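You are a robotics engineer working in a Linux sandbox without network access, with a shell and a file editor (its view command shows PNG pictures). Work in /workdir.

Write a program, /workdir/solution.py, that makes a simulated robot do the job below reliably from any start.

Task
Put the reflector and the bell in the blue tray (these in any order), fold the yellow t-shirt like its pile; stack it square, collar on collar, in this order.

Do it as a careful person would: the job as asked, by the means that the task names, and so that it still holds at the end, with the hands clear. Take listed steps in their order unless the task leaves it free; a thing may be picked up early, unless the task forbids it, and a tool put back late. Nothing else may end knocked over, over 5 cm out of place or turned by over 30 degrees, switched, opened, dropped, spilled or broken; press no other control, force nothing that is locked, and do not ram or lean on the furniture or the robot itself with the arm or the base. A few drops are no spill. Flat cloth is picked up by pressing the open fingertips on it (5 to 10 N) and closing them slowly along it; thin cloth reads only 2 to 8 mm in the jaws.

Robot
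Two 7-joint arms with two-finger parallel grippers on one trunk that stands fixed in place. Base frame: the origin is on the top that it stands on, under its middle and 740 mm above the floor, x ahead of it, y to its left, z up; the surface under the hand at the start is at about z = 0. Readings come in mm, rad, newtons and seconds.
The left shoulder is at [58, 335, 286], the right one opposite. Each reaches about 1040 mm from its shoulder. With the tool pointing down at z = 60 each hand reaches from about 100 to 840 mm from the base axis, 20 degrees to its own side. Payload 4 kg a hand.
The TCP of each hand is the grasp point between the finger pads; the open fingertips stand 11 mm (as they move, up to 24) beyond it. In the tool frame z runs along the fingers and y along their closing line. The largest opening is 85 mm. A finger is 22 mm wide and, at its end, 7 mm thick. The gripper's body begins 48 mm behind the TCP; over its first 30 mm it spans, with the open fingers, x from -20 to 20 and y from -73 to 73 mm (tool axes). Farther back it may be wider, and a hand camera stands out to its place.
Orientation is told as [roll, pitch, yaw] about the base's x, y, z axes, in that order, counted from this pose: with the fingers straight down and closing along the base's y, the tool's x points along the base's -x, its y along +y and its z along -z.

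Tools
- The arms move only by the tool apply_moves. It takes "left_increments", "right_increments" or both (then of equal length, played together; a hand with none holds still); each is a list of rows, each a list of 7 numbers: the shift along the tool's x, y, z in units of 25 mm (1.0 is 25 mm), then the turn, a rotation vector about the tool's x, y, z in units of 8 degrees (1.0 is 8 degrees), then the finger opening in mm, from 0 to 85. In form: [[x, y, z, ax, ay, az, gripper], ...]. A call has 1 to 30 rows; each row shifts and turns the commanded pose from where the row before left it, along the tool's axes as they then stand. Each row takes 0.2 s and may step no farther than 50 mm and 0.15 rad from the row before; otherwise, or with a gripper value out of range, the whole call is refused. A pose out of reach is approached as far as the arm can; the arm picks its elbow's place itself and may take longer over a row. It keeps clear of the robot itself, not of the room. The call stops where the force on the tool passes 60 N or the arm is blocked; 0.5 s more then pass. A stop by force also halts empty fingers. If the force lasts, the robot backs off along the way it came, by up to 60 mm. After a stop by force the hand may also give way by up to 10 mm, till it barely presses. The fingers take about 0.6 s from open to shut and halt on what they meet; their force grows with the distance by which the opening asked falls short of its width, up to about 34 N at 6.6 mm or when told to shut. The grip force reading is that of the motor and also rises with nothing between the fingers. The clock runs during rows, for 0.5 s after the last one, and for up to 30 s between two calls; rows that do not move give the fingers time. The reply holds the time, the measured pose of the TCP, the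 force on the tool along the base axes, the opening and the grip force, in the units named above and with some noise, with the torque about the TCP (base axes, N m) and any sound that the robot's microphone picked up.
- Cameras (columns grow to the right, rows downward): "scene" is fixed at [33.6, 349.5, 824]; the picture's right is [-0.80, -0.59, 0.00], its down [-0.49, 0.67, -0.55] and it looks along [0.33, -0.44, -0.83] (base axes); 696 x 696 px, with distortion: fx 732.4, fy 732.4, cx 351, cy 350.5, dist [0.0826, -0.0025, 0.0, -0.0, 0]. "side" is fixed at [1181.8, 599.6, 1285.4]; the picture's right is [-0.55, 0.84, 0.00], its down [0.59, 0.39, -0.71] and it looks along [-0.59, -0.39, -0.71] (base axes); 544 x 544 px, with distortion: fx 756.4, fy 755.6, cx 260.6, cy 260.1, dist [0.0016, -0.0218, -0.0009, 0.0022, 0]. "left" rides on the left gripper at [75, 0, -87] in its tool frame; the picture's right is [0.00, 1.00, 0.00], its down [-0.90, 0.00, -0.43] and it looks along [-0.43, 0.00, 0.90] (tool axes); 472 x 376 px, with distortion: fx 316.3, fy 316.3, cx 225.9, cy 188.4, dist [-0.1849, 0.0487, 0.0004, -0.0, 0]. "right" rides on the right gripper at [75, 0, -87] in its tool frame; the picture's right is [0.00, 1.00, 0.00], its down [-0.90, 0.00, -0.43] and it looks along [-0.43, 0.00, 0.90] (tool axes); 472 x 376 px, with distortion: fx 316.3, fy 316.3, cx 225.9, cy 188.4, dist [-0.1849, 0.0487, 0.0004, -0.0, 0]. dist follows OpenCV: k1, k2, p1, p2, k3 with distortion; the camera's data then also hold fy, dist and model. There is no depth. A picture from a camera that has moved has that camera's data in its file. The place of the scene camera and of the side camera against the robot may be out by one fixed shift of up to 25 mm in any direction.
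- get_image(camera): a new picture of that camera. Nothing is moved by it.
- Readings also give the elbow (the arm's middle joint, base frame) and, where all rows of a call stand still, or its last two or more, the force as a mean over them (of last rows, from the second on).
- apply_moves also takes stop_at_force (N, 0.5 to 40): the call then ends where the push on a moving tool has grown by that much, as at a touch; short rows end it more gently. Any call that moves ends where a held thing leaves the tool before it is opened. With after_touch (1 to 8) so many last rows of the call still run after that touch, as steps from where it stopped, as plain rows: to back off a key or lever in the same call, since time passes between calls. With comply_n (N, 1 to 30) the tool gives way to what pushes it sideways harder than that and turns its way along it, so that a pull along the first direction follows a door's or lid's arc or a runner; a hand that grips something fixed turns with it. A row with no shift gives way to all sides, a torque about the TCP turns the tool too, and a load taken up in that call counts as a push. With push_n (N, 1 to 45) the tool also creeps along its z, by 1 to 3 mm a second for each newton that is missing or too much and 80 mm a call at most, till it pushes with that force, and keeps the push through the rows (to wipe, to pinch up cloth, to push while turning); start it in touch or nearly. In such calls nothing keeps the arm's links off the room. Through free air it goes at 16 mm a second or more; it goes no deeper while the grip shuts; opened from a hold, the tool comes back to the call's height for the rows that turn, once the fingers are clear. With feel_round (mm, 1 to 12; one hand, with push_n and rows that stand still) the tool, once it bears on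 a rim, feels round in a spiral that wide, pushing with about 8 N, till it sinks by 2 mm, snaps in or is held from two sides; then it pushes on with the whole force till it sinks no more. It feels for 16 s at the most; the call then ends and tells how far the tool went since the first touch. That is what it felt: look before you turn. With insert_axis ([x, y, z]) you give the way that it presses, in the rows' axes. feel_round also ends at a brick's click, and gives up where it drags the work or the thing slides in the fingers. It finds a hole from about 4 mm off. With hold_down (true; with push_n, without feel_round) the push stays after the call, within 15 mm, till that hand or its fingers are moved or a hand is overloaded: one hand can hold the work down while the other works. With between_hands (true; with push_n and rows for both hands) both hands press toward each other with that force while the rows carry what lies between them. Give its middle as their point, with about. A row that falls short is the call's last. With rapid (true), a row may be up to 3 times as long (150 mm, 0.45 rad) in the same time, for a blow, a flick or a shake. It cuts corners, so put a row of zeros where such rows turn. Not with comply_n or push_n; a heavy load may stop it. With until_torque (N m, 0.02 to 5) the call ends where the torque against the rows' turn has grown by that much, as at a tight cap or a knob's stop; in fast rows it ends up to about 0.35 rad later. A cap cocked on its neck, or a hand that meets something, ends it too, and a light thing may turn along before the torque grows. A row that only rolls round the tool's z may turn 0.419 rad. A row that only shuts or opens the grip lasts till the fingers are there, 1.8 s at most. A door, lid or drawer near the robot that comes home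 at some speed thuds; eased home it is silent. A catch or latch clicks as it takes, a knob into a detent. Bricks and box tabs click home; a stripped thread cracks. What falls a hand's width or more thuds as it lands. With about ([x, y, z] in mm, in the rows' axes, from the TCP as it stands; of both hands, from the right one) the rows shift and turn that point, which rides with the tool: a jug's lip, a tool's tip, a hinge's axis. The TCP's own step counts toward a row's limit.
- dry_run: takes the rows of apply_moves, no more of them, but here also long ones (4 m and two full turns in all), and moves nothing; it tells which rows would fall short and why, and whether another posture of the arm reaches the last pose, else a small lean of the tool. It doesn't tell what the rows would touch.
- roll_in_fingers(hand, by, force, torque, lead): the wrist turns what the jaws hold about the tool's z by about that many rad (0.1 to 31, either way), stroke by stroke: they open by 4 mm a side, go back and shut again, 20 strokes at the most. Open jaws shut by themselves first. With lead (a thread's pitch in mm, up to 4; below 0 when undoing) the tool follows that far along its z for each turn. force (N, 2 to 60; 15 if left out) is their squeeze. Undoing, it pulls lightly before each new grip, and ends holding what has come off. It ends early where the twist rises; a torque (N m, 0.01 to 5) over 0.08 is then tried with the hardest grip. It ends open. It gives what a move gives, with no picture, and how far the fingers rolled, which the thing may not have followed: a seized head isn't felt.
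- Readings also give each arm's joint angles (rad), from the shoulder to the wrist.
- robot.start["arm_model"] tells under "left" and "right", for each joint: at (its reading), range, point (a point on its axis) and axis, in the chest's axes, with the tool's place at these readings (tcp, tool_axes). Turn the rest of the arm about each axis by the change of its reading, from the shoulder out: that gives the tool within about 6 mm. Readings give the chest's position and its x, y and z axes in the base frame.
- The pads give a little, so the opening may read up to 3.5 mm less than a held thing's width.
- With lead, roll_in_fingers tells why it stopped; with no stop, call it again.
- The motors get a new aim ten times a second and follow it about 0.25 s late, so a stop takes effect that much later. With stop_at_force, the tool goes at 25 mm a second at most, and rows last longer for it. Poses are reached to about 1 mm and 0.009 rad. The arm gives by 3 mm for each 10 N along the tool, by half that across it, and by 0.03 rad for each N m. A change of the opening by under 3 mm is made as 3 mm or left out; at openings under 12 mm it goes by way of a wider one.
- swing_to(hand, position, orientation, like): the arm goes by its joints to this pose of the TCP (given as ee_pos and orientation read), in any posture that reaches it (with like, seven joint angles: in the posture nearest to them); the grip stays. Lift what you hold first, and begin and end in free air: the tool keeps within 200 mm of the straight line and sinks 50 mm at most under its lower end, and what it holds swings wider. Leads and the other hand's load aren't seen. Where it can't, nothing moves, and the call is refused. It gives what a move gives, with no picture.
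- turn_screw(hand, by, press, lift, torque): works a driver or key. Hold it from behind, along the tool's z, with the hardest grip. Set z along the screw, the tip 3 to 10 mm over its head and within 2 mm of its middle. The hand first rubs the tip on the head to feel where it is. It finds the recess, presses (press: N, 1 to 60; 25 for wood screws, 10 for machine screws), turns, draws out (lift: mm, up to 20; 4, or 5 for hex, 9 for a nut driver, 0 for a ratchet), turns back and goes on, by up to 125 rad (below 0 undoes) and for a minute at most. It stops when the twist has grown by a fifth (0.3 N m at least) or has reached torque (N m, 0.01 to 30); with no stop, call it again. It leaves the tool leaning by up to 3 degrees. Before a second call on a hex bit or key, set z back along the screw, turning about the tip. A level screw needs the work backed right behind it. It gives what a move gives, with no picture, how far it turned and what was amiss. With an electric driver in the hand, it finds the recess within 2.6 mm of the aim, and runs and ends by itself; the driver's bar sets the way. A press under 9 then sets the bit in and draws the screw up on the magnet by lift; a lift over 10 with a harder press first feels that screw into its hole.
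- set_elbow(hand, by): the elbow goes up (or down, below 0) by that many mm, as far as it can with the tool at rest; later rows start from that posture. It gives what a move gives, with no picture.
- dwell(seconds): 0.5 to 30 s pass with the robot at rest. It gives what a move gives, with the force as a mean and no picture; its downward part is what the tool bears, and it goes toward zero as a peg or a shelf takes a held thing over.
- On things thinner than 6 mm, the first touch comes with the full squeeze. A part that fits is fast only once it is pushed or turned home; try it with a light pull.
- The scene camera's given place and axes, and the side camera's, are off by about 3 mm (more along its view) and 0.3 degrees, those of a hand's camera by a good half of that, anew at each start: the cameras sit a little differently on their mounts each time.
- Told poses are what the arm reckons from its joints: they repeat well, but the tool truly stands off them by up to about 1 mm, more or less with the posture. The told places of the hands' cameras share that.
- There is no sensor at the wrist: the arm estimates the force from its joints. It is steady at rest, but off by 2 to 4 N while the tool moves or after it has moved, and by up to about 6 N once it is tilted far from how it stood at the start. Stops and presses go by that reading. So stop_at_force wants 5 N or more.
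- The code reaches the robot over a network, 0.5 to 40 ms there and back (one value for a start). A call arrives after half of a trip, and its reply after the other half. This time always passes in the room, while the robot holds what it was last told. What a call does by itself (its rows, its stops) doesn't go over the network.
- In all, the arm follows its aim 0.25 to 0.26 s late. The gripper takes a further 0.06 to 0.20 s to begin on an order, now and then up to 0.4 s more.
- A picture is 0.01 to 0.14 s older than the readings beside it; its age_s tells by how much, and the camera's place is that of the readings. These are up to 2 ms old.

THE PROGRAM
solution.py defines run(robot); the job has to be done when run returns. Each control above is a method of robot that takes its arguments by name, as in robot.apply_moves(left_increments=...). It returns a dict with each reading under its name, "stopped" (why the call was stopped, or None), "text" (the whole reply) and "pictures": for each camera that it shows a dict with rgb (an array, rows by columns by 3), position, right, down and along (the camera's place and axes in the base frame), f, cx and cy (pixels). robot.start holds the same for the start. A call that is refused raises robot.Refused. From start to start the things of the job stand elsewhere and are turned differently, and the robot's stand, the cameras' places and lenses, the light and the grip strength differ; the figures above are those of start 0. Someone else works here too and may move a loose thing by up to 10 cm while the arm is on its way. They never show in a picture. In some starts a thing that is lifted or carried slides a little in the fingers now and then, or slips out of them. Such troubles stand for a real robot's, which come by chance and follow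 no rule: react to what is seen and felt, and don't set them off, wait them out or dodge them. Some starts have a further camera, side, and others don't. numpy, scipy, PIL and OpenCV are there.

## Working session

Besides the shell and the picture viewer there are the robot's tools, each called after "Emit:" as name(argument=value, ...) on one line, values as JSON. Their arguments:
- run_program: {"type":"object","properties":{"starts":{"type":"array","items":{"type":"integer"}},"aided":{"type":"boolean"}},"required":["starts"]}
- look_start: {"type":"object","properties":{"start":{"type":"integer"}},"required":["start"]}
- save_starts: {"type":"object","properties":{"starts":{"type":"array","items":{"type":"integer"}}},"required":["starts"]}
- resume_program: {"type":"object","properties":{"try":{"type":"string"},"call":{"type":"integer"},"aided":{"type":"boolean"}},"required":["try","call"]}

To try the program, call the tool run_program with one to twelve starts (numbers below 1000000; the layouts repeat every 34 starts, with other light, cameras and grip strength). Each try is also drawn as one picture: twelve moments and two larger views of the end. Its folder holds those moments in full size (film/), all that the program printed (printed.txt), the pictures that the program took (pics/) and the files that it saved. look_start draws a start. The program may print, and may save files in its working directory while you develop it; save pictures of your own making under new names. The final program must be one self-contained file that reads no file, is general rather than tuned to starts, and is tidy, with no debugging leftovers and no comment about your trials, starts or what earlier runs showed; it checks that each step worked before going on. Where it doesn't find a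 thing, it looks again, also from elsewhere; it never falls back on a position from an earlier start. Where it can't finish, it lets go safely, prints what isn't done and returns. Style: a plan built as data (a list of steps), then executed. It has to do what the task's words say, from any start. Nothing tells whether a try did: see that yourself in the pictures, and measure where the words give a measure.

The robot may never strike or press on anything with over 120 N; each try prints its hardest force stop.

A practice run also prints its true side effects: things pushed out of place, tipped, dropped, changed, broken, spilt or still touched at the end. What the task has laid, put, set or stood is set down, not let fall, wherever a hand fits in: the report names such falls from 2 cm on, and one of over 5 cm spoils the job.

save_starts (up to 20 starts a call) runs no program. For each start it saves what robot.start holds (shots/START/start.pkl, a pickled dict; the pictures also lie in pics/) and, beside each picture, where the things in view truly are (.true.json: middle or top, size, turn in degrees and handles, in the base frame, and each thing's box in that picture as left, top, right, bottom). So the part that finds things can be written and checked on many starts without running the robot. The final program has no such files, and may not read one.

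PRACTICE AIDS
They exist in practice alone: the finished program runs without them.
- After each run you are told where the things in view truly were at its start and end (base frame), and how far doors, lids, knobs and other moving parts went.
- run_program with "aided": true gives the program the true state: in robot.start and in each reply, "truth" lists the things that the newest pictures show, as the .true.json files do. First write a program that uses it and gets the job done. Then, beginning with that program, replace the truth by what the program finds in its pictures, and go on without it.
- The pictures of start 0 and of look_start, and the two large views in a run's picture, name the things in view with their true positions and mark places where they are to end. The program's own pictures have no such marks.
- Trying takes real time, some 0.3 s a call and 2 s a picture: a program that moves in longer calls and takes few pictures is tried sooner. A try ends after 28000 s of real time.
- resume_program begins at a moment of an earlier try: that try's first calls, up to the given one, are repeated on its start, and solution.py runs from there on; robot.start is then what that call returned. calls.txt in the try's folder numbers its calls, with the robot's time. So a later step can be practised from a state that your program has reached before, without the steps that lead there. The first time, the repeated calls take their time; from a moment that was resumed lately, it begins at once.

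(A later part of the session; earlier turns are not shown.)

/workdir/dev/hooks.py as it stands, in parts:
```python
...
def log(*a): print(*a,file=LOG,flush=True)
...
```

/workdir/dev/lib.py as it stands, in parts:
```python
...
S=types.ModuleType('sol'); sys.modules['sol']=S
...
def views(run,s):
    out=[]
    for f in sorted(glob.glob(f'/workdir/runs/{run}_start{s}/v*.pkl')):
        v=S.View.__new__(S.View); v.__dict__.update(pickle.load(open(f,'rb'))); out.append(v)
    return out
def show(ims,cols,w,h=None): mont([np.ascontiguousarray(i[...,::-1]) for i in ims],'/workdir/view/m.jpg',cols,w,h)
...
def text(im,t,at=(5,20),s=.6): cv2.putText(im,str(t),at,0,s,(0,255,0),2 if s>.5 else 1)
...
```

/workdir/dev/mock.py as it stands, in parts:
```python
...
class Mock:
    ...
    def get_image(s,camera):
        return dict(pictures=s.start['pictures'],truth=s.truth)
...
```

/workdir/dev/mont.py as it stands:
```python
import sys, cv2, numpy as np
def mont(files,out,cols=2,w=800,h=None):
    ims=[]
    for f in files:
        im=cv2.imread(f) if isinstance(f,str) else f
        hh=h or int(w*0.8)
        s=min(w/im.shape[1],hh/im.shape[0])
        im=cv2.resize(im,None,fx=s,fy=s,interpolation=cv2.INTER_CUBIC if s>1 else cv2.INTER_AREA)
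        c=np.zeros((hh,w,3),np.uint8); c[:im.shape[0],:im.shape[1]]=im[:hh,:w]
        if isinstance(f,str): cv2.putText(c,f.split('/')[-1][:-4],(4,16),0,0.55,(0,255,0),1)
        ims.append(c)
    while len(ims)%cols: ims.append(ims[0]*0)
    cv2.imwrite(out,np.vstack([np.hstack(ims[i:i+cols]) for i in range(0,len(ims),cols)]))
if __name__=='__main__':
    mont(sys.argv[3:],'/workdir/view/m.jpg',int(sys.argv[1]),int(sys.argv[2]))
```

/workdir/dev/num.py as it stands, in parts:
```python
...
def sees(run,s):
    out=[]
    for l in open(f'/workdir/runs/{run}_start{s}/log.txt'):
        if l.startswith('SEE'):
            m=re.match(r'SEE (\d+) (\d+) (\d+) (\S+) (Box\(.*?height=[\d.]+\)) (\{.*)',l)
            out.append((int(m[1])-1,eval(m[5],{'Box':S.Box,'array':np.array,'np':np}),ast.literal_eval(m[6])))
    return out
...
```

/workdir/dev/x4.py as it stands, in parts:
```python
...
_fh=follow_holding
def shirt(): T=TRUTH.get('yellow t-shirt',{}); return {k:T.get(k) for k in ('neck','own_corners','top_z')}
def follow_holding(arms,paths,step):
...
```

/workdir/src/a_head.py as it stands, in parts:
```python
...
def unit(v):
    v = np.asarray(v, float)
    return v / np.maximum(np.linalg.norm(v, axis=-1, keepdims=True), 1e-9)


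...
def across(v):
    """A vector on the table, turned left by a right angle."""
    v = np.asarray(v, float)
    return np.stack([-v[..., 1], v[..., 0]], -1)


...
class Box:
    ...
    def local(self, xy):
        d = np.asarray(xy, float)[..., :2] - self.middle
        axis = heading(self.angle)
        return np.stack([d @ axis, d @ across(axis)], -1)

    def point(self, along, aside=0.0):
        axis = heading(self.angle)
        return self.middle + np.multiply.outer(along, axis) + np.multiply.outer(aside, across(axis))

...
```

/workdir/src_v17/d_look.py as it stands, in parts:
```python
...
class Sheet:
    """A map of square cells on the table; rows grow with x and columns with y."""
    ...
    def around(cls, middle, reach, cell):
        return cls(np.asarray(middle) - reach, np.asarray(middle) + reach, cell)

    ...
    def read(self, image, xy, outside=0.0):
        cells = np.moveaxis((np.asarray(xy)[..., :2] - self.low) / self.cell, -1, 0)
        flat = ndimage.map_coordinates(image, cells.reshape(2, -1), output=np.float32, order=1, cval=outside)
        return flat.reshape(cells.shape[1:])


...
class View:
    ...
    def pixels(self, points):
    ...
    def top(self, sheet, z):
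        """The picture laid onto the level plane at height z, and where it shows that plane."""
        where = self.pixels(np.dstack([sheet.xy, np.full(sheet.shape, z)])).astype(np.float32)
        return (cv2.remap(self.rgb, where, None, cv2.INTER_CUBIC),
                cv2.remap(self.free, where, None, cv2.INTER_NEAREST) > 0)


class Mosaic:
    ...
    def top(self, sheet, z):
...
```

View /workdir/view/m.jpg

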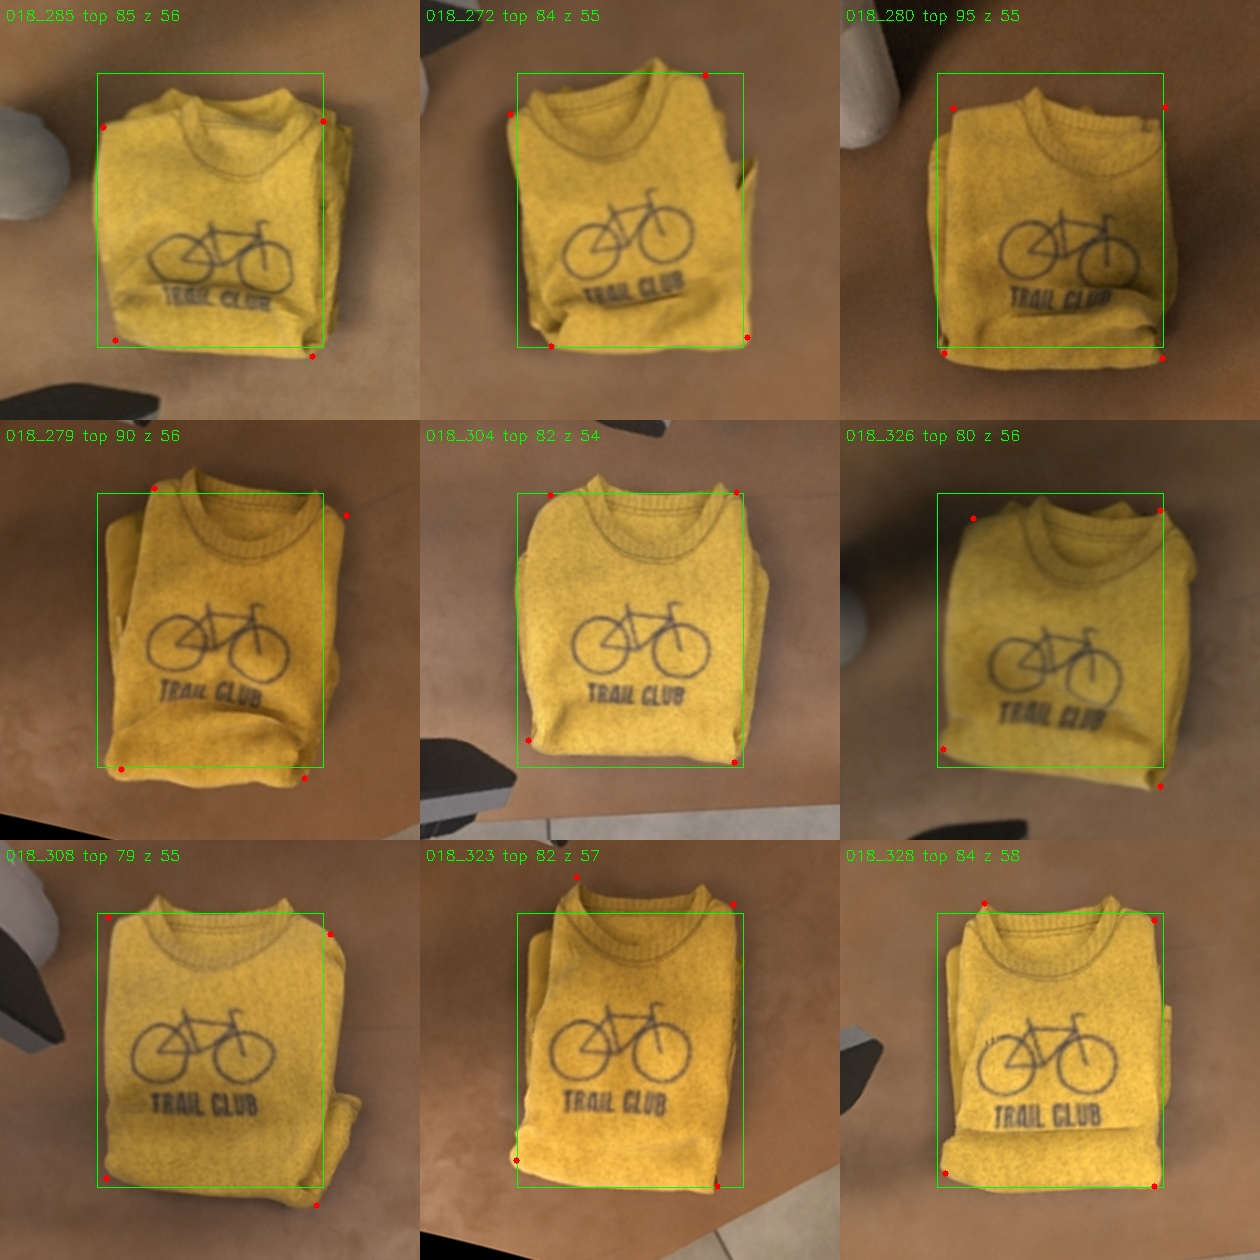

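```bash
cd /workdir/dev; ls; ls ../runs | head -80 | tr '\n' ' '; ls ../runs/018_start317 | head -30 | tr '\n' ' '; cat > hang.py <<'E'
from lib import *
import ast,re
from final import pile_truth
for s in sys.argv[2:]:
    L=[l for l in open(f'/workdir/runs/{sys.argv[1]}_start{s}/log.txt') if l.startswith('HANG')][:4]
    out=[]
    for l in L:
        d=ast.literal_eval(l[l.index('{'):]); a,b=np.array(d['left'][:3]),np.array(d['right'][:3]); m=(a+b)/2; e=S.unit((a-b)[:2]); f=-S.across(e)
        g=lambda p:[round((np.array(p)-m)[:2]@e),round((np.array(p)-m)[:2]@f),round(p[2]-m[2])]
        out.append((g(d['neck']),[g(c)[0] for c in d['own_corners'][:2]]))
    print(s,out)
E
python3 hang.py 018 285 272 280 279 304 326 308 323 328
```

```text
base0.py
base1.py
body.py
build.sh
cal.py
e1.py
e2.py
e3.py
e4.py
ed.py
exp.json
final.py
frames.pkl
geo.pkl
geo.py
hooks.py
lib.py
maps.py
marks.py
mock.py
mock5.py
mont.py
num.py
overview.py
own.py
piles.pkl
rect.py
replay.py
stages.py
t.py
t1.py
t2.py
t3.pkl
t3.py
t4.py
t58.py
t_close.py
t_find.py
t_model.py
t_mosaic.py
util.py
vv.py
widths.py
x1.py
x2.py
x3.py
x4.py
x5.py
x6.py
z2.py
z3.py
zoom.py
003_start0 004_start0 004_start22 005_start14 006_start0 006_start14 007_start1 007_start10 007_start14 007_start16 008_start1 008_start112 008_start14 008_start16 008_start35 008_start43 008_start48 008_start50 008_start78 008_start82 008_start84 008_start9 009_start0 009_start11 009_start12 009_start17 009_start18 009_start2 009_start20 009_start25 009_start3 009_start4 009_start6 009_start7 010_start39 010_start42 010_start43 010_start47 010_start48 010_start49 010_start53 010_start55 010_start56 010_start57 010_start58 010_start60 011_start35 011_start44 011_start45 011_start50 011_start58 011_start61 011_start62 011_start63 011_start64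 011_start65 011_start66 011_start67 012_start101 012_start118 012_start68 012_start70 012_start71 012_start74 012_start75 012_start79 012_start81 012_start85 012_start88 012_start92 013_start136 013_start137 013_start138 013_start142 013_start149 013_start156 013_start170 013_start171 013_start172 013_start176 calls.txt film film.png log.txt pics printed.txt solution.py state053.pkl state061.pkl state069.pkl state073.pkl state080.pkl state087.pkl state091.pkl state098.pkl state105.pkl state110.pkl state114.pkl state119.pkl state126.pkl state135.pkl v001.pkl v002.pkl v003.pkl v004.pkl v005.pkl v006.pkl v007.pkl v008.pkl v009.pkl 285 [([21, 4, -184], [-40, 47]), ([22, -5, -184], [-47, 57]), ([18, -6, -178], [-49, 60]), ([31, -167, -13], [-59, 66])]
272 [([-37, 8, -200], [-34, 66]), ([-24, -25, -200], [-27, 74]), ([-24, -25, -200], [-26, 75]), ([-23, -190, -15], [-23, 119])]
280 [([37, 28, -197], [-59, 63]), ([30, 0, -198], [-57, 62]), ([26, -7, -196], [-55, 64]), ([48, -181, -15], [-65, 88])]
279 [([26, -1, -223], [-29, 63]), ([34, -5, -223], [-17, 74]), ([32, 0, -224], [-17, 72]), ([46, -207, -16], [-18, 100])]
304 [([3, 0, -210], [-56, 64]), ([6, -23, -212], [-62, 73]), ([8, -17, -211], [-61, 76]), ([21, -199, -15], [-65, 95])]
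326 [([20, 13, -196], [-22, 59]), ([3, -9, -186], [-52, 64]), ([16, -15, -192], [-45, 72]), ([32, -180, -16], [-41, 85])]
308 [([-22, 28, -215], [-36, 83]), ([3, -17, -217], [-10, 109]), ([-4, -16, -213], [-25, 113]), ([3, -203, -18], [-39, 110])]
323 [([4, 2, -228], [-23, 48]), ([3, -20, -230], [-23, 47]), ([5, -18, -228], [-24, 47]), ([4, -217, -22], [-21, 62])]
328 [([8, 11, -209], [-23, 56]), ([11, -27, -209], [-30, 56]), ([5, -18, -208], [-33, 55]), ([-3, -201, -18], [-27, 69])]
```

```bash
cd /workdir; cut -c1-260 runs/018_start317/log.txt | sed -n '/spread the shirt/,$p' | grep -v "^VIEW" | head -70
```

```text
STEP spread the shirt out, front down
52 apply_moves t 100.8 real 14 None [('l', [450.0, -276.5, 296.7], [-1.8, 1.8, -1.4], 85.3), ('r', [495.4, -534.2, 264.4], [0.3, 0.1, 0.5], 85.3)] elb 29.0 7.0
SEE 20 53 30904 0.0 Box(middle=array([ 162., -406.]), angle=np.float64(0.17453292519943295), length=0, width=0, height=0.0) {'name': 'yellow t-shirt', 'centre': [463.0, -279.0, 32.0], 'corners': [[351.0, -297.0, 3.0], [573.0, -336.0, 3.0], [560.0, -235.0, 10.0
CARRY 53 0.6 {'left': [377.0, -205.0, 1.0, 131.0, 5.0, -6.0, 187.0, -259.0, 10.0, 86.0, -16.0, -6.0], 'right': [558.0, -324.0, 1.0, -214.0, -0.0, 0.0, 259.0, -668.0, 10.0, -260.0, -15.0, -3.0]}
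54 apply_moves t 104.3 real 5 None [('l', [369.0, -197.0, 92.8], [0.5, 0.8, -1.1], 35.7), ('r', [557.9, -325.5, 95.1], [-0.3, -1.3, -0.8], 36.5)] elb 81.0 7.0
55 apply_moves t 107.6 real 80 None [('l', [375.2, -202.5, 27.3], [-0.8, -0.3, 0.6], 2.9), ('r', [558.9, -323.3, 28.5], [-0.5, -0.9, 5.6], 4.9)] elb 78.0 7.0
56 apply_moves t 109.7 real 62 None [('l', [384.3, -279.2, 244.6], [0.6, -0.7, -2.2], 2.9), ('r', [530.6, -468.7, 244.2], [-1.1, -0.9, 1.0], 4.3)] elb 54.0 4.0
57 apply_moves t 113.9 real 93 None [('l', [324.8, -211.1, 249.3], [1.3, -0.8, -2.4], 2.9), ('r', [585.7, -539.2, 249.6], [-0.9, -1.1, 0.6], 4.3)] elb 66.0 6.0
58 apply_moves t 118.8 real 119 None [('l', [192.5, -256.2, 31.9], [2.6, 0.7, 0.8], 2.9), ('r', [264.6, -667.7, 34.0], [1.3, 0.3, 3.0], 4.1)] elb 133.0 56.0
59 apply_moves t 121.3 real 48 None [('l', [216.6, -246.8, 121.2], [0.5, -2.0, -2.0], 33.6), ('r', [288.2, -663.5, 122.2], [-1.1, -0.9, 0.5], 33.9)] elb 127.0 50.0
CARRIED True
60 apply_moves t 124.3 real 7 None [('l', [435.3, -191.9, 437.8], [-0.9, -1.0, -1.8], 85.3), ('r', [335.0, -723.3, 264.3], [1.7, -0.9, -2.6], 33.9)] elb 102.0 20.0
SEE 21 61 102372 0.0 Box(middle=array([ 162., -406.]), angle=np.float64(0.17453292519943295), length=0, width=0, height=0.0) {'name': 'yellow t-shirt', 'centre': [315.0, -478.0, 7.0], 'corners': [[268.0, -686.0, 23.0], [523.0, -607.0, 7.0], [478.0, -300.0, 10.
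CARRY 61 1.0 {'left': [478.0, -312.0, 1.0, 83.0, -2.0, -15.0, 150.0, -254.0, 10.0, 87.0, -16.0, -14.0], 'right': [520.0, -596.0, 1.0, -262.0, 1.0, -7.0, 203.0, -553.0, 10.0, -258.0, -28.0, -13.0]}
62 apply_moves t 129.1 real 6 None [('l', [479.4, -295.2, 95.9], [-0.2, -0.3, -1.9], 36.5), ('r', [517.2, -586.9, 95.4], [-1.3, 0.4, -0.9], 36.8)] elb 75.0 43.0
63 apply_moves t 132.9 real 63 None [('l', [479.3, -307.4, 27.7], [-0.1, 0.6, 4.5], 1.7), ('r', [519.7, -593.7, 27.6], [-1.5, -1.8, 5.1], 2.0)] elb 73.0 45.0
64 apply_moves t 139.6 real 133 None [('l', [157.4, -247.3, 31.2], [0.7, -0.5, 0.5], 1.7), ('r', [214.8, -549.0, 30.2], [1.8, -3.1, 0.4], 2.0)] elb 147.0 90.0
65 apply_moves t 142.5 real 31 None [('l', [181.8, -226.5, 117.7], [-0.1, -1.5, -3.1], 33.6), ('r', [257.5, -529.0, 114.8], [0.6, -1.7, -1.2], 33.9)] elb 153.0 69.0
CARRIED True
66 apply_moves t 145.5 real 4 None [('l', [435.7, -192.9, 438.2], [-0.9, 0.3, -0.9], 85.3), ('r', [335.8, -724.4, 264.3], [-1.8, -1.7, -0.4], 33.9)] elb 109.0 36.0
68 apply_moves t 148.8 real 4 None [('l', [255.5, -223.4, 507.8], [1.4, 1.8, -1.6], 85.3), ('r', [335.7, -724.1, 264.1], [-1.8, -1.6, -0.4], 33.9)] elb 59.0 36.0
SEE 23 69 134288 0.0 Box(middle=array([ 162., -406.]), angle=np.float64(0.17453292519943295), length=0, width=0, height=0.0) {'name': 'yellow t-shirt', 'centre': [387.0, -370.0, 6.0], 'corners': [[202.0, -559.0, 10.0], [534.0, -561.0, 23.0], [503.0, -172.0, 5.
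CARRY 69 3.8 {'left': [153.0, -256.0, 1.0, 145.0, -18.0, 13.0, 209.0, -469.0, 10.0, 235.0, -26.0, -37.0], 'right': [202.0, -550.0, 1.0, -260.0, -3.0, 15.0, 504.0, -417.0, 10.0, -171.0, 5.0, 16.0]}
70 apply_moves t 151.6 real 3 None [('l', [255.5, -223.4, 507.6], [1.1, 1.8, -1.7], 85.3), ('r', [335.8, -724.1, 264.2], [-1.6, -1.7, -0.5], 33.9)] elb 59.0 36.0
71 swing_to t 154.2 real 3 None [('l', [255.5, -223.4, 507.5], [1.0, 1.9, -1.6], 85.3), ('r', [460.3, -329.7, 354.9], [1.2, -1.2, -0.5], 33.9)] elb 59.0 8.0
72 swing_to t 157.7 real 4 None [('l', [459.9, 330.3, 353.8], [1.8, -1.7, -1.0], 85.3), ('r', [460.5, -330.1, 354.5], [1.1, -1.1, -0.8], 33.9)] elb 6.0 8.0
SETBACK Setback there is no free way for the arms
73 apply_moves t 158.8 real 2 None [('l', [460.0, 329.9, 353.6], [1.8, -1.8, -1.0], 85.3), ('r', [460.5, -330.1, 354.5], [1.2, -1.3, -0.7], 33.9)] elb 6.0 8.0
CARRY 73 5.2 {'left': [153.0, -256.0, 1.0, 40.0, -23.0, -19.0, 209.0, -469.0, 10.0, 134.0, -12.0, -31.0], 'right': [202.0, -550.0, 1.0, -290.0, 8.0, 21.0, 504.0, -417.0, 10.0, -200.0, 5.0, 14.0]}
74 apply_moves t 166.3 real 8 None [('l', [180.2, -233.6, 92.9], [0.1, -1.0, -1.6], 36.5), ('r', [191.5, -574.4, 95.9], [1.6, -1.4, 0.4], 37.1)] elb 141.0 82.0
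75 apply_moves t 169.7 real 47 None [('l', [161.2, -252.8, 28.0], [1.2, -0.5, 3.5], 2.3), ('r', [200.5, -556.4, 26.6], [-1.8, -1.6, 2.9], 2.3)] elb 144.0 81.0
76 apply_moves t 176.2 real 127 None [('l', [211.6, -429.5, 163.3], [0.6, 0.4, -1.2], 2.3), ('r', [497.0, -396.6, 165.8], [-0.7, -0.3, -1.4], 2.3)] elb 55.0 2.0
77 apply_moves t 177.5 real 29 None [('l', [214.7, -456.9, 30.5], [1.6, -0.7, -1.2], 2.3), ('r', [501.8, -422.5, 33.4], [-2.9, -1.3, 1.1], 2.3)] elb 42.0 13.0
78 apply_moves t 179.6 real 43 None [('l', [232.9, -408.6, 114.0], [0.3, -1.7, -2.2], 34.5), ('r', [494.2, -444.5, 121.3], [0.7, -2.5, 0.1], 34.5)] elb 49.0 4.0
CARRIED True
79 apply_moves t 182.6 real 5 None [('l', [286.6, -253.8, 442.5], [-0.1, 0.5, -0.4], 84.7), ('r', [428.3, -638.5, 264.4], [1.5, -0.6, 1.6], 34.5)] elb 22.0 24.0
SEE 24 80 54820 0.0 Box(middle=array([ 161.46969321, -399.00631724]), angle=np.float64(0.13856110201106991), length=0, width=0, height=0.0) {'name': 'yellow t-shirt', 'centre': [343.0, -388.0, 15.0], 'corners': [[204.0, -469.0, 6.0], [505.0, -437.0, 13.0], [55
CARRY 80 3.5 {'left': [500.0, -432.0, 1.0, 141.0, 29.0, -24.0, 150.0, -254.0, 10.0, 236.0, -17.0, 2.0], 'right': [206.0, -461.0, 1.0, -189.0, -22.0, 4.0, 203.0, -553.0, 10.0, -91.0, -31.0, -13.0]}
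81 apply_moves t 187.2 real 7 None [('l', [466.9, -403.8, 96.3], [0.6, 2.8, -0.8], 36.0), ('r', [232.9, -465.3, 95.9], [0.0, -1.8, 1.8], 37.1)] elb 20.0 14.0
82 apply_moves t 191.0 real 80 None [('l', [491.9, -425.0, 26.0], [-0.2, 1.1, 1.3], 2.0), ('r', [213.3, -461.1, 27.8], [0.2, -1.9, 5.7], 4.1)] elb 15.0 21.0
83 apply_moves t 198.3 real 149 None [('l', [343.4, -214.3, 224.5], [1.1, -0.6, 0.0], 2.0), ('r', [404.8, -515.0, 225.1], [0.3, -0.4, 0.5], 3.5)] elb 25.0 24.0
84 apply_moves t 201.0 real 57 None [('l', [157.7, -255.9, 31.9], [1.9, -0.7, -2.5], 2.0), ('r', [215.8, -548.0, 30.1], [3.0, -3.9, 0.2], 3.5)] elb 1.0 6.0
85 apply_moves t 203.9 real 36 None [('l', [182.0, -259.2, 119.0], [1.2, -1.6, -1.2], 33.9), ('r', [262.0, -527.1, 113.6], [-0.6, -2.2, -1.8], 33.6)] elb 2.0 23.0
CARRIED True
86 apply_moves t 209.9 real 9 None [('l', [433.7, -191.3, 437.1], [0.3, -1.0, -3.5], 85.3), ('r', [428.0, -638.6, 264.5], [-0.8, -0.6, 2.2], 33.6)] elb 68.0 30.0
SEE 25 87 132272 0.0 Box(middle=array([ 161.46969321, -399.00631724]), angle=np.float64(0.13856110201106991), length=0, width=0, height=0.0) {'name': 'yellow t-shirt', 'centre': [349.0, -370.0, 6.0], 'corners': [[199.0, -565.0, 11.0], [511.0, -549.0, 11.0], [4
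CARRY 87 5.3 {'left': [129.0, -268.0, 1.0, 165.0, -36.0, 10.0, 209.0, -469.0, 10.0, 255.0, -25.0, -31.0], 'right': [206.0, -560.0, 1.0, -225.0, -11.0, 11.0, 504.0, -417.0, 10.0, -141.0, -4.0, 16.0]}
88 apply_moves t 212.5 real 4 None [('l', [433.6, -191.3, 437.0], [0.2, -1.0, -3.4], 85.3), ('r', [428.0, -638.3, 264.6], [-0.7, -0.8, 2.2], 33.6)] elb 68.0 30.0
89 swing_to t 214.5 real 3 None [('l', [433.6, -191.2, 437.0], [0.3, -1.0, -3.4], 85.3), ('r', [460.1, -329.3, 354.4], [0.2, -1.3, 0.8], 33.6)] elb 68.0 5.0
90 swing_to t 218.4 real 7 None [('l', [459.1, 330.7, 354.0], [1.3, -2.2, -1.0], 85.3), ('r', [459.8, -330.0, 353.7], [0.2, -1.8, 1.1], 33.6)] elb 7.0 5.0
SETBACK Setback there is no free way for the arms
91 apply_moves t 219.6 real 2 None [('l', [459.3, 330.4, 353.9], [1.4, -2.2, -1.0], 85.3), ('r', [459.8, -330.0, 353.7], [0.2, -1.7, 1.3], 33.6)] elb 7.0 5.0
CARRY 91 5.8 {'left': [129.0, -268.0, 1.0, -0.0, -45.0, 0.0, 209.0, -469.0, 10.0, 90.0, -16.0, -37.0], 'right': [206.0, -560.0, 1.0, -255.0, -10.0, 36.0, 504.0, -417.0, 10.0, -171.0, 5.0, 16.0]}
92 apply_moves t 228.8 real 14 None [('l', [183.7, -270.5, 92.8], [0.4, -0.6, -0.8], 35.7), ('r', [217.2, -602.1, 95.6], [-1.3, -2.5, 0.8], 36.8)] elb 94.0 73.0
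93 apply_moves t 232.1 real 56 None [('l', [142.8, -271.0, 28.0], [0.5, -4.5, 8.0], 4.9), ('r', [209.4, -570.2, 25.8], [0.5, -2.1, 5.8], 2.9)] elb 113.0 76.0
94 apply_moves t 238.7 real 111 None [('l', [212.9, -395.9, 369.0], [3.4, -0.1, -0.5], 2.9), ('r', [491.7, -364.5, 376.5], [-2.5, -0.7, -0.3], 2.9)] elb 62.0 42.0
95 apply_moves t 241.2 real 62 None [('l', [214.8, -456.4, 33.9], [-0.2, 1.1, 6.5], 2.9), ('r', [502.7, -424.2, 33.9], [0.0, 0.0, 3.9], 2.9)] elb 75.0 74.0
96 apply_moves t 243.3 real 58 None [('l', [239.0, -398.5, 108.5], [1.4, -1.4, -1.7], 33.6), ('r', [494.4, -448.7, 121.1], [0.6, -0.3, -1.1], 33.6)] elb 87.0 72.0
CARRIED True
97 apply_moves t 246.3 real 12 None [('l', [344.8, -254.5, 442.1], [0.2, 1.0, -0.5], 85.3), ('r', [495.6, -532.7, 263.4], [-0.1, 0.3, 0.3], 33.6)] elb 31.0 97.0
SEE 26 98 53596 0.0 Box(middle=array([ 156.91785333, -417.1662565 ]), angle=np.float64(0.24813348736129004), length=0, width=0, height=0.0) {'name': 'yellow t-shirt', 'centre': [343.0, -401.0, 14.0], 'corners': [[209.0, -495.0, 31.0], [488.0, -462.0, 2.0], [51
CARRY 98 3.6 {'left': [492.0, -434.0, 1.0, 147.0, 32.0, -20.0, 150.0, -254.0, 10.0, 236.0, -17.0, 2.0], 'right': [215.0, -494.0, 1.0, -183.0, -22.0, 1.0, 203.0, -553.0, 10.0, -91.0, -31.0, -13.0]}
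99 apply_moves t 251.1 real 7 None [('l', [455.3, -410.1, 94.9], [0.7, 1.2, -1.4], 36.5), ('r', [241.5, -496.1, 95.3], [1.6, -2.1, -0.6], 36.8)] elb 31.0 110.0
100 apply_moves t 254.4 real 91 None [('l', [481.8, -431.2, 29.9], [-2.3, -1.0, 0.9], 4.3), ('r', [220.9, -493.7, 28.6], [-0.5, -2.5, 6.3], 1.2)] elb 20.0 114.0
101 apply_moves t 261.1 real 152 None [('l', [343.1, -215.0, 226.3], [1.9, -0.1, -1.8], 2.3), ('r', [403.8, -516.2, 224.4], [-0.7, 2.5, 0.5], 0.9)] elb 30.0 45.0
102 apply_moves t 263.0 real 45 None [('l', [157.1, -256.4, 35.2], [2.1, -0.3, 0.6], 2.3), ('r', [214.7, -547.5, 30.0], [2.6, -3.0, -0.2], 0.9)] elb 8.0 101.0
103 apply_moves t 265.3 real 41 None [('l', [182.8, -259.2, 122.9], [0.5, 0.1, -0.3], 34.5), ('r', [262.2, -527.7, 113.7], [0.1, -1.5, -2.0], 33.9)] elb 9.0 81.0
CARRIED True
104 apply_moves t 271.3 real 10 None [('l', [435.8, -193.1, 439.9], [-0.5, -0.6, -0.4], 84.7), ('r', [427.4, -639.5, 263.0], [-0.8, -0.1, 0.3], 33.9)] elb 59.0 129.0
SEE 27 105 117556 0.0 Box(middle=array([ 156.91785333, -417.1662565 ]), angle=np.float64(0.24813348736129004), length=0, width=0, height=0.0) {'name': 'yellow t-shirt', 'centre': [322.0, -312.0, 6.0], 'corners': [[213.0, -557.0, 10.0], [540.0, -453.0, 6.0], [4
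```

```bash
cd /workdir/dev; export OMP_NUM_THREADS=1; cat lib.py num.py; cat > st.py <<'E'
# usage: st.py RUN start first count : rectified picture of every SEE (from the first)
from lib import *
import os
run=sys.argv[1]; W=int(os.environ.get('W',250)); N=int(os.environ.get('N',6)); ims=[]
for a in sys.argv[2:]:
    s,f,n=(a.split(':')+['0',str(N)])[:3] if a.count(':')==0 else a.split(':')
    V=views(run,s); L=[l.split() for l in open(f'/workdir/runs/{run}_start{s}/log.txt') if l.startswith('SEE')]
    idx=[(int(l[1])-1,l[2]) for l in L][int(f):int(f)+int(n)]; row=[]
    for k,call in idx:
        v=V[k]; T=v.truth['yellow t-shirt']; c=np.array(T['centre'][:2]); z=T['centre'][2]
        R=300 if T['lies_open']>.4 or z<8 else 200
        sh=S.Sheet.around(c,R,2*R/W); im=v.top(sh,z if z<30 else 20)[0][::-1,::-1].copy(); text(im,f'{s} c{call}',s=.5)
        for j,p in enumerate(T['own_corners']): q=((np.array(p[:2])-sh.low)/sh.cell); cv2.circle(im,(int(W-q[1]),int(W-q[0])),3,[(255,0,0),(0,0,255),(255,255,255),(0,0,0)][j],-1)
        row.append(im[:W,:W])
    ims+=row+[np.zeros((W,W,3),np.uint8)]*(-len(row)%N)
show(ims,N,W,W)
E
python3 st.py 018 317:0:12 312:0:18
```

```text
import sys, glob, pickle, types, numpy as np, cv2
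sys.path.insert(0,'/workdir/dev')
from mont import mont
S=types.ModuleType('sol'); sys.modules['sol']=S
for f in sorted(glob.glob('/workdir/src/*.py')): exec(compile(open(f).read(),f,'exec'),S.__dict__)
def views(run,s):
    out=[]
    for f in sorted(glob.glob(f'/workdir/runs/{run}_start{s}/v*.pkl')):
        v=S.View.__new__(S.View); v.__dict__.update(pickle.load(open(f,'rb'))); out.append(v)
    return out
def show(ims,cols,w,h=None): mont([np.ascontiguousarray(i[...,::-1]) for i in ims],'/workdir/view/m.jpg',cols,w,h)
def px(sheet,xy): 
    c=(np.asarray(xy)[...,:2]-sheet.low)/sheet.cell; return np.round(c[...,::-1]).astype(np.int32)
def poly(im,sheet,xy,col=(0,255,0),closed=True,th=1): cv2.polylines(im,[px(sheet,xy)],closed,col,th)
def dot(im,sheet,xy,col=(255,0,0),r=3): cv2.circle(im,tuple(map(int,px(sheet,xy))),r,col,-1)
def text(im,t,at=(5,20),s=.6): cv2.putText(im,str(t),at,0,s,(0,255,0),2 if s>.5 else 1)
def geo(L):
    g=pickle.load(open('/workdir/dev/geo.pkl','rb'))[L]
    sc=types.SimpleNamespace(table=S.Box(**g['table']),fixed=[S.Box(**b) for b in g['fixed']],things={k:S.Box(**g[k]) for k in ('tray','pile')},cuffs=g['cuffs'],heap=g['heap'])
    sc.arms=types.SimpleNamespace(limits=S.Limits(sc.fixed+list(sc.things.values()))); return sc
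def draw(sc,L=''):
    sh=S.Sheet((-200,-900),(1000,900),5.); im=np.zeros(sh.shape+(3,),np.uint8)
    cv2.fillPoly(im,[px(sh,sc.table.corners())],(110,75,50))
    for b in sc.fixed: poly(im,sh,b.corners(),(255,255,255))
    cv2.fillPoly(im,[px(sh,sc.things['tray'].corners())],(0,60,200)); cv2.fillPoly(im,[px(sh,sc.things['pile'].corners())],(200,170,0))
    dot(im,sh,sc.things['pile'].point(100),(0,0,0))
    for c in ((0,0),(60,330),(60,-330)): dot(im,sh,c,(200,200,200),10)
    poly(im,sh,sc.cuffs,(255,0,255),False); text(im,L); return im,sh
from lib import *
import re,ast,os
def sees(run,s):
    out=[]
    for l in open(f'/workdir/runs/{run}_start{s}/log.txt'):
        if l.startswith('SEE'):
            m=re.match(r'SEE (\d+) (\d+) (\d+) (\S+) (Box\(.*?height=[\d.]+\)) (\{.*)',l)
            out.append((int(m[1])-1,eval(m[5],{'Box':S.Box,'array':np.array,'np':np}),ast.literal_eval(m[6])))
    return out
def carries(run,s):
    return [ast.literal_eval(l.split(None,3)[3]) for l in open(f'/workdir/runs/{run}_start{s}/log.txt') if l.startswith('CARRY')]
```

View /workdir/view/m.jpg

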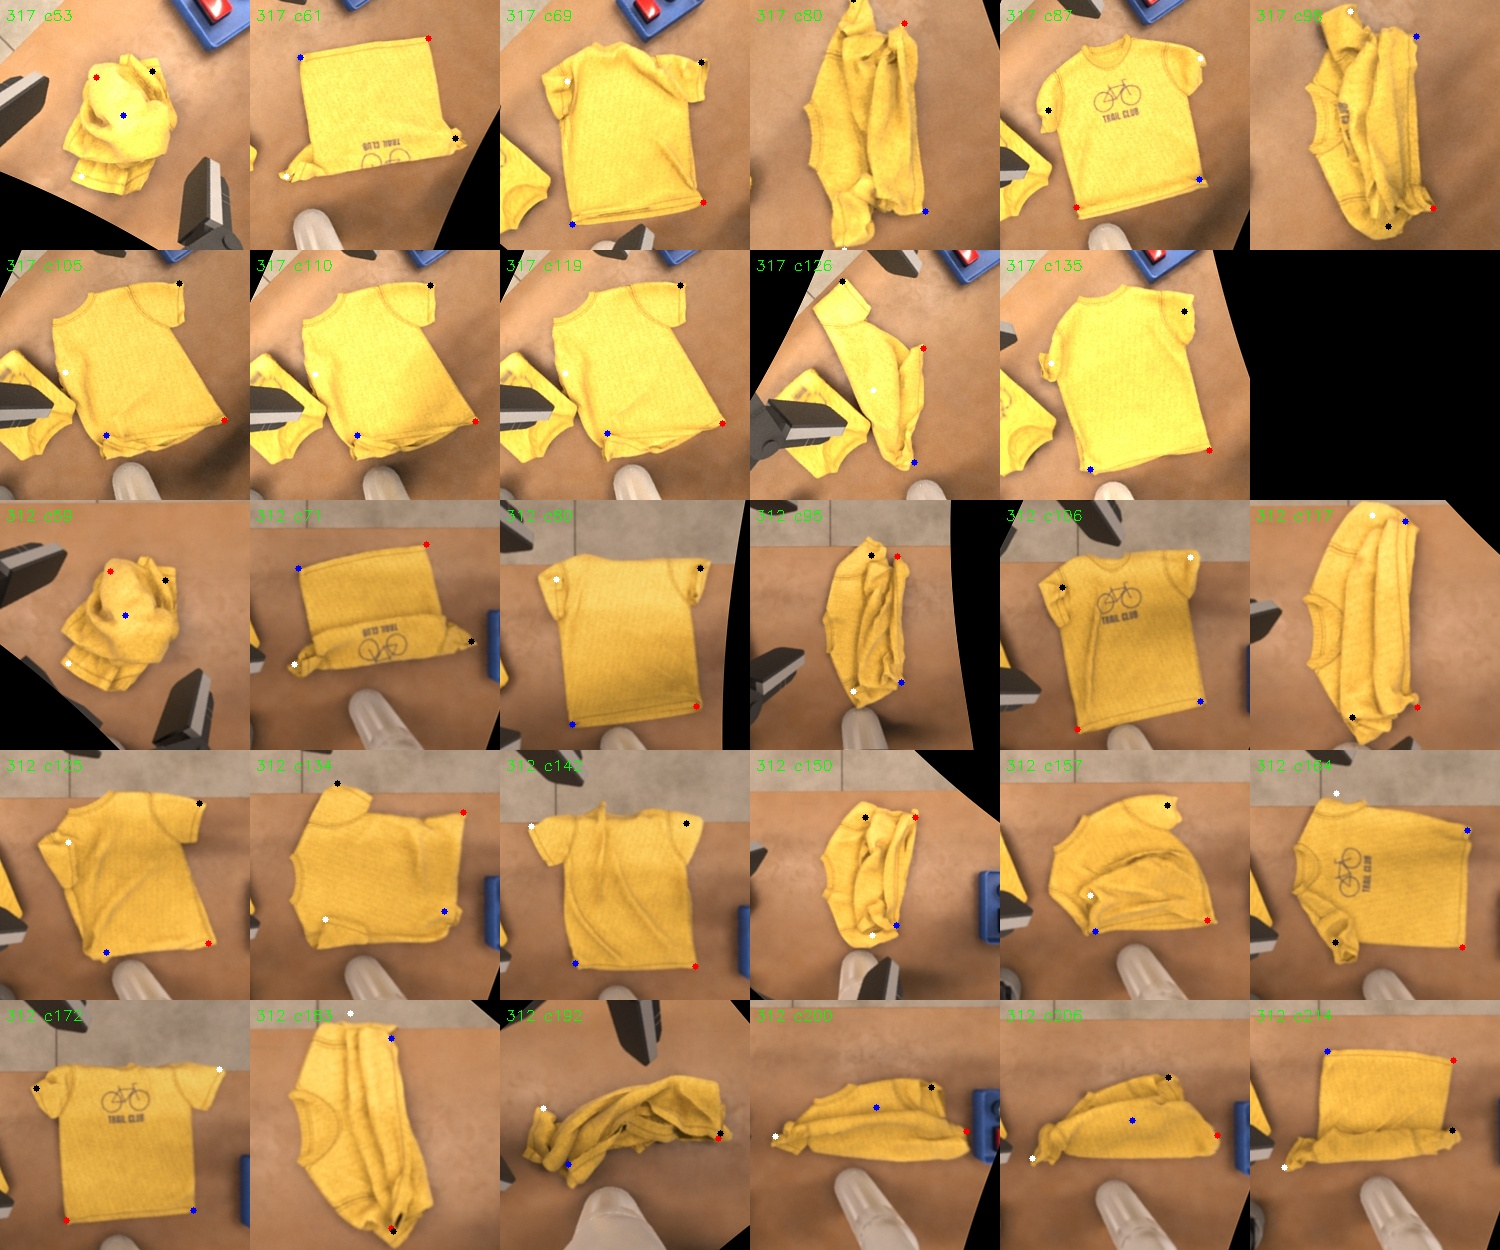

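```bash
cd /workdir; cat > solution.py <<'E'
import time
def run(robot):
    t=time.time()
    for _ in range(6): robot.get_image(camera='left')
    print(time.strftime('%X',time.gmtime(t)), time.strftime('%X',time.gmtime()))
E
for s in 285 272 280 279 304 326 308 323 328; do echo $s $(grep -A3 -m1 "STEP stack" runs/018_start$s/log.txt | cut -c1-12); done
```

```text
285 STEP stack t 99 apply_mov VIEW 28 righ SEE 28 100 3
272 STEP stack t 89 apply_mov VIEW 25 righ SEE 25 90 37
280 STEP stack t 88 apply_mov VIEW 25 righ 90 apply_mov
279 STEP stack t 86 apply_mov VIEW 25 left SEE 25 87 37
304 STEP stack t 95 apply_mov VIEW 26 left SEE 26 96 39
326 STEP stack t 93 apply_mov VIEW 26 righ SEE 26 94 34
308 STEP stack t 90 apply_mov VIEW 25 righ SEE 25 91 33
323 STEP stack t 83 apply_mov VIEW 24 righ 85 apply_mov
328 STEP stack t 85 apply_mov VIEW 24 righ SEE 24 86 37
```

Emit:
resume_program(try="018_start285", call=3)

```text
start 285: the program ran to its end; ended at 17 s after 6 calls; force stops 0; side effects: none; picture: runs/019_start285/film.png
truly, at the start (base frame, mm): reflector middle [309.0, 96.0, 12.0], turned -123.0 degrees; club tray top [215.0, -85.0, 4.0], turned 90.0 degrees; bell middle [368.0, -131.0, 18.0], turned 152.0 degrees; yellow t-shirt middle [359.0, 277.0, 32.0], its own corners (two of the hem, then the upper outer ends) [[444.0, 302.0, 2.0], [374.0, 276.0, 2.0], [296.0, 366.0, 1.0], [431.0, 214.0, 1.0]], the middle of its top edge [269.0, 284.0, 2.0], 21% lying open; blue tray middle [215.0, -85.0, 18.0], turned 90.0 degrees
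truly, at the end (base frame, mm): reflector middle [309.0, 96.0, 12.0], turned -123.0 degrees; club tray top [215.0, -85.0, 4.0], turned 90.0 degrees; bell middle [368.0, -131.0, 18.0], turned 152.0 degrees; yellow t-shirt middle [359.0, 277.0, 32.0], its own corners (two of the hem, then the upper outer ends) [[444.0, 302.0, 2.0], [374.0, 276.0, 2.0], [296.0, 366.0, 1.0], [431.0, 214.0, 1.0]], the middle of its top edge [269.0, 284.0, 2.0], 21% lying open
05:38:43 05:38:47
```

Emit:
resume_program(try="018_start272", call=3)

```text
start 272: the program ran to its end; ended at 18 s after 6 calls; force stops 0; side effects: none; picture: runs/020_start272/film.png
truly, at the start (base frame, mm): reflector middle [486.0, -156.0, 12.0], turned 15.0 degrees; club tray top [343.0, -188.0, 4.0], turned -16.0 degrees; bell middle [414.0, -30.0, 18.0], turned 163.0 degrees; yellow t-shirt middle [275.0, 180.0, 32.0], its own corners (two of the hem, then the upper outer ends) [[363.0, 180.0, 2.0], [289.0, 175.0, 2.0], [238.0, 282.0, 1.0], [326.0, 99.0, 1.0]], the middle of its top edge [190.0, 211.0, 2.0], 21% lying open; blue tray middle [343.0, -188.0, 18.0], turned -16.0 degrees; folded yellow t-shirt middle [262.0, 476.0, 31.0], turned 63.0 degrees; folded yellow t-shirt middle [269.0, 478.0, 10.0], turned 60.0 degrees
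truly, at the end (base frame, mm): reflector middle [486.0, -156.0, 12.0], turned 15.0 degrees; club tray top [343.0, -188.0, 4.0], turned -16.0 degrees; bell middle [414.0, -30.0, 18.0], turned 163.0 degrees; yellow t-shirt middle [275.0, 180.0, 32.0], its own corners (two of the hem, then the upper outer ends) [[363.0, 180.0, 2.0], [289.0, 175.0, 2.0], [238.0, 282.0, 1.0], [326.0, 99.0, 1.0]], the middle of its top edge [190.0, 211.0, 2.0], 21% lying open; blue tray middle [343.0, -188.0, 18.0], turned -16.0 degrees; folded yellow t-shirt middle [262.0, 476.0, 31.0], turned 63.0 degrees; folded yellow t-shirt middle [269.0, 478.0, 10.0], turned 60.0 degrees
05:40:02 05:40:06
```

```bash
cd /workdir/dev; export OMP_NUM_THREADS=1; python3 st.py 018 285:5:2 272:4:2 280:4:2 279:4:2 304:4:2 326:4:2 308:4:2 323:4:2 328:4:2 >/dev/null; cat > pk.py <<'E'
# pk.py RUN starts: strip and packet before the transfer, in the frame
from num import *
run=sys.argv[1]; W=int(os.environ.get('W',300)); ims=[]
for s in sys.argv[2:]:
    V=views(run,s); L=open(f'/workdir/runs/{run}_start{s}/log.txt').read().split('\n')
    i=next(k for k,l in enumerate(L) if l.startswith('STEP stack')); n=sum(l.startswith('SEE') for l in L[:i]); E=sees(run,s)
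    fr=E[n][1]
    for k,_,T in E[n-1:n+1]:
        v=V[k]; a=np.linspace(470,-20,W*49//30); b=np.linspace(150,-150,W)
        P=np.dstack([fr.point(a[:,None]+0*b[None],b[None]+0*a[:,None]),np.full((len(a),W),10. if k==E[n-1][0] else 20.)])
        im=cv2.remap(v.rgb,v.pixels(P).astype(np.float32),None,cv2.INTER_CUBIC)
        to=lambda p:(int((150-fr.local(p)[1])*W/300),int((470-fr.local(p)[0])*W/300))
        for j,p in enumerate(T['own_corners']+[T['neck']]): cv2.circle(im,to(np.array(p)),3,[(255,0,0),(0,0,255),(255,255,255),(0,0,0),(0,255,0)][j],-1)
        text(im,f"{s} top {T['top_z']:.0f}",s=.5); ims.append(im)
    print(s,[fr.local(np.array(p)).round().tolist()+[p[2]] for p in T['own_corners']+[T['neck']]])
show(ims,6,W,W*49//30)
E
W=250 python3 pk.py 018 285 272 280 279 304 326 308 323 328; ls ../runs/018_start323/pics | sed -n 1,200p | grep -v json | tr '\n' ' ' | cut -c1-1500
```

```text
285 [[369.0, -16.0, 35.0], [346.0, 28.0, 33.0], [293.0, -16.0, 17.0], [332.0, 25.0, 13.0], [400.0, 7.0, -1.0]]
272 [[370.0, -15.0, 25.0], [389.0, 22.0, 21.0], [301.0, -34.0, 12.0], [339.0, -39.0, 15.0], [421.0, -10.0, 2.0]]
280 [[395.0, -25.0, 11.0], [362.0, 32.0, 15.0], [309.0, -37.0, 20.0], [328.0, 34.0, 18.0], [417.0, 22.0, 2.0]]
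279 [[322.0, -9.0, 62.0], [346.0, 43.0, 21.0], [343.0, -13.0, 9.0], [339.0, -25.0, 32.0], [415.0, 5.0, -10.0]]
304 [[400.0, -9.0, 31.0], [414.0, 43.0, 7.0], [327.0, -27.0, 17.0], [327.0, 32.0, 16.0], [421.0, 15.0, 2.0]]
326 [[351.0, -13.0, 27.0], [344.0, 48.0, 45.0], [302.0, -29.0, 14.0], [331.0, 37.0, 10.0], [388.0, 8.0, -35.0]]
308 [[357.0, -6.0, 49.0], [373.0, 48.0, 27.0], [331.0, -24.0, 11.0], [353.0, 30.0, 11.0], [388.0, 10.0, -51.0]]
323 [[343.0, -15.0, 34.0], [359.0, 30.0, 19.0], [318.0, -31.0, 14.0], [312.0, 42.0, 12.0], [411.0, 4.0, 2.0]]
328 [[323.0, -29.0, 51.0], [368.0, 42.0, 19.0], [338.0, -20.0, 6.0], [328.0, 45.0, 10.0], [405.0, 4.0, -19.0]]
000_left.png 000_right.png 000_scene.png 000_side.png 007_left.png 008_right.png 011_left.png 012_right.png 014_left.png 017_left.png 019_right.png 022_right.png 024_left.png 035_left.png 037_left.png 040_left.png 042_left.png 044_left.png 055_left.png 057_left.png 060_right.png 072_right.png 081_right.png 084_right.png 092_right.png 094_right.png 102_right.png 109_right.png 111_right.png 113_left.png 118_scene.png 119_side.png 120_left.png 123_scene.png 124_side.png 125_left.png 127_left.png 129_left.png 132_right.png 135_left.png 140_scene.png 141_side.png 142_left.png 145_scene.png 146_side.png 147_left.png 149_left.png 151_left.png 154_right.png 156_left.png 161_scene.png 162_side.png 163_left.png 166_scene.png 167_side.png 168_left.png 170_left.png 172_left.png 175_right.png 177_left.png 183_scene.png 184_side.png 185_left.png 188_scene.png 189_side.png 190_left.png 192_left.png 194_left.png 197_right.png 205_right.png 215_right.png 224_right.png 234_right.png 236_right.png 245_right.png 254_right.png 263_right.png 265_right.png 273_right.png 279_right.png 287_right.png 289_right.png 297_right.png 309_right.png 311_right.png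 318_right.png 326_right.png 328_right.png 335_right.png 341_right.png 348_right.png 350_right.png 352_left.png 356_scene.png 357_side.png 358_left.png 361_scene.png 362_side.png 363_left.png 365_left.png 
```

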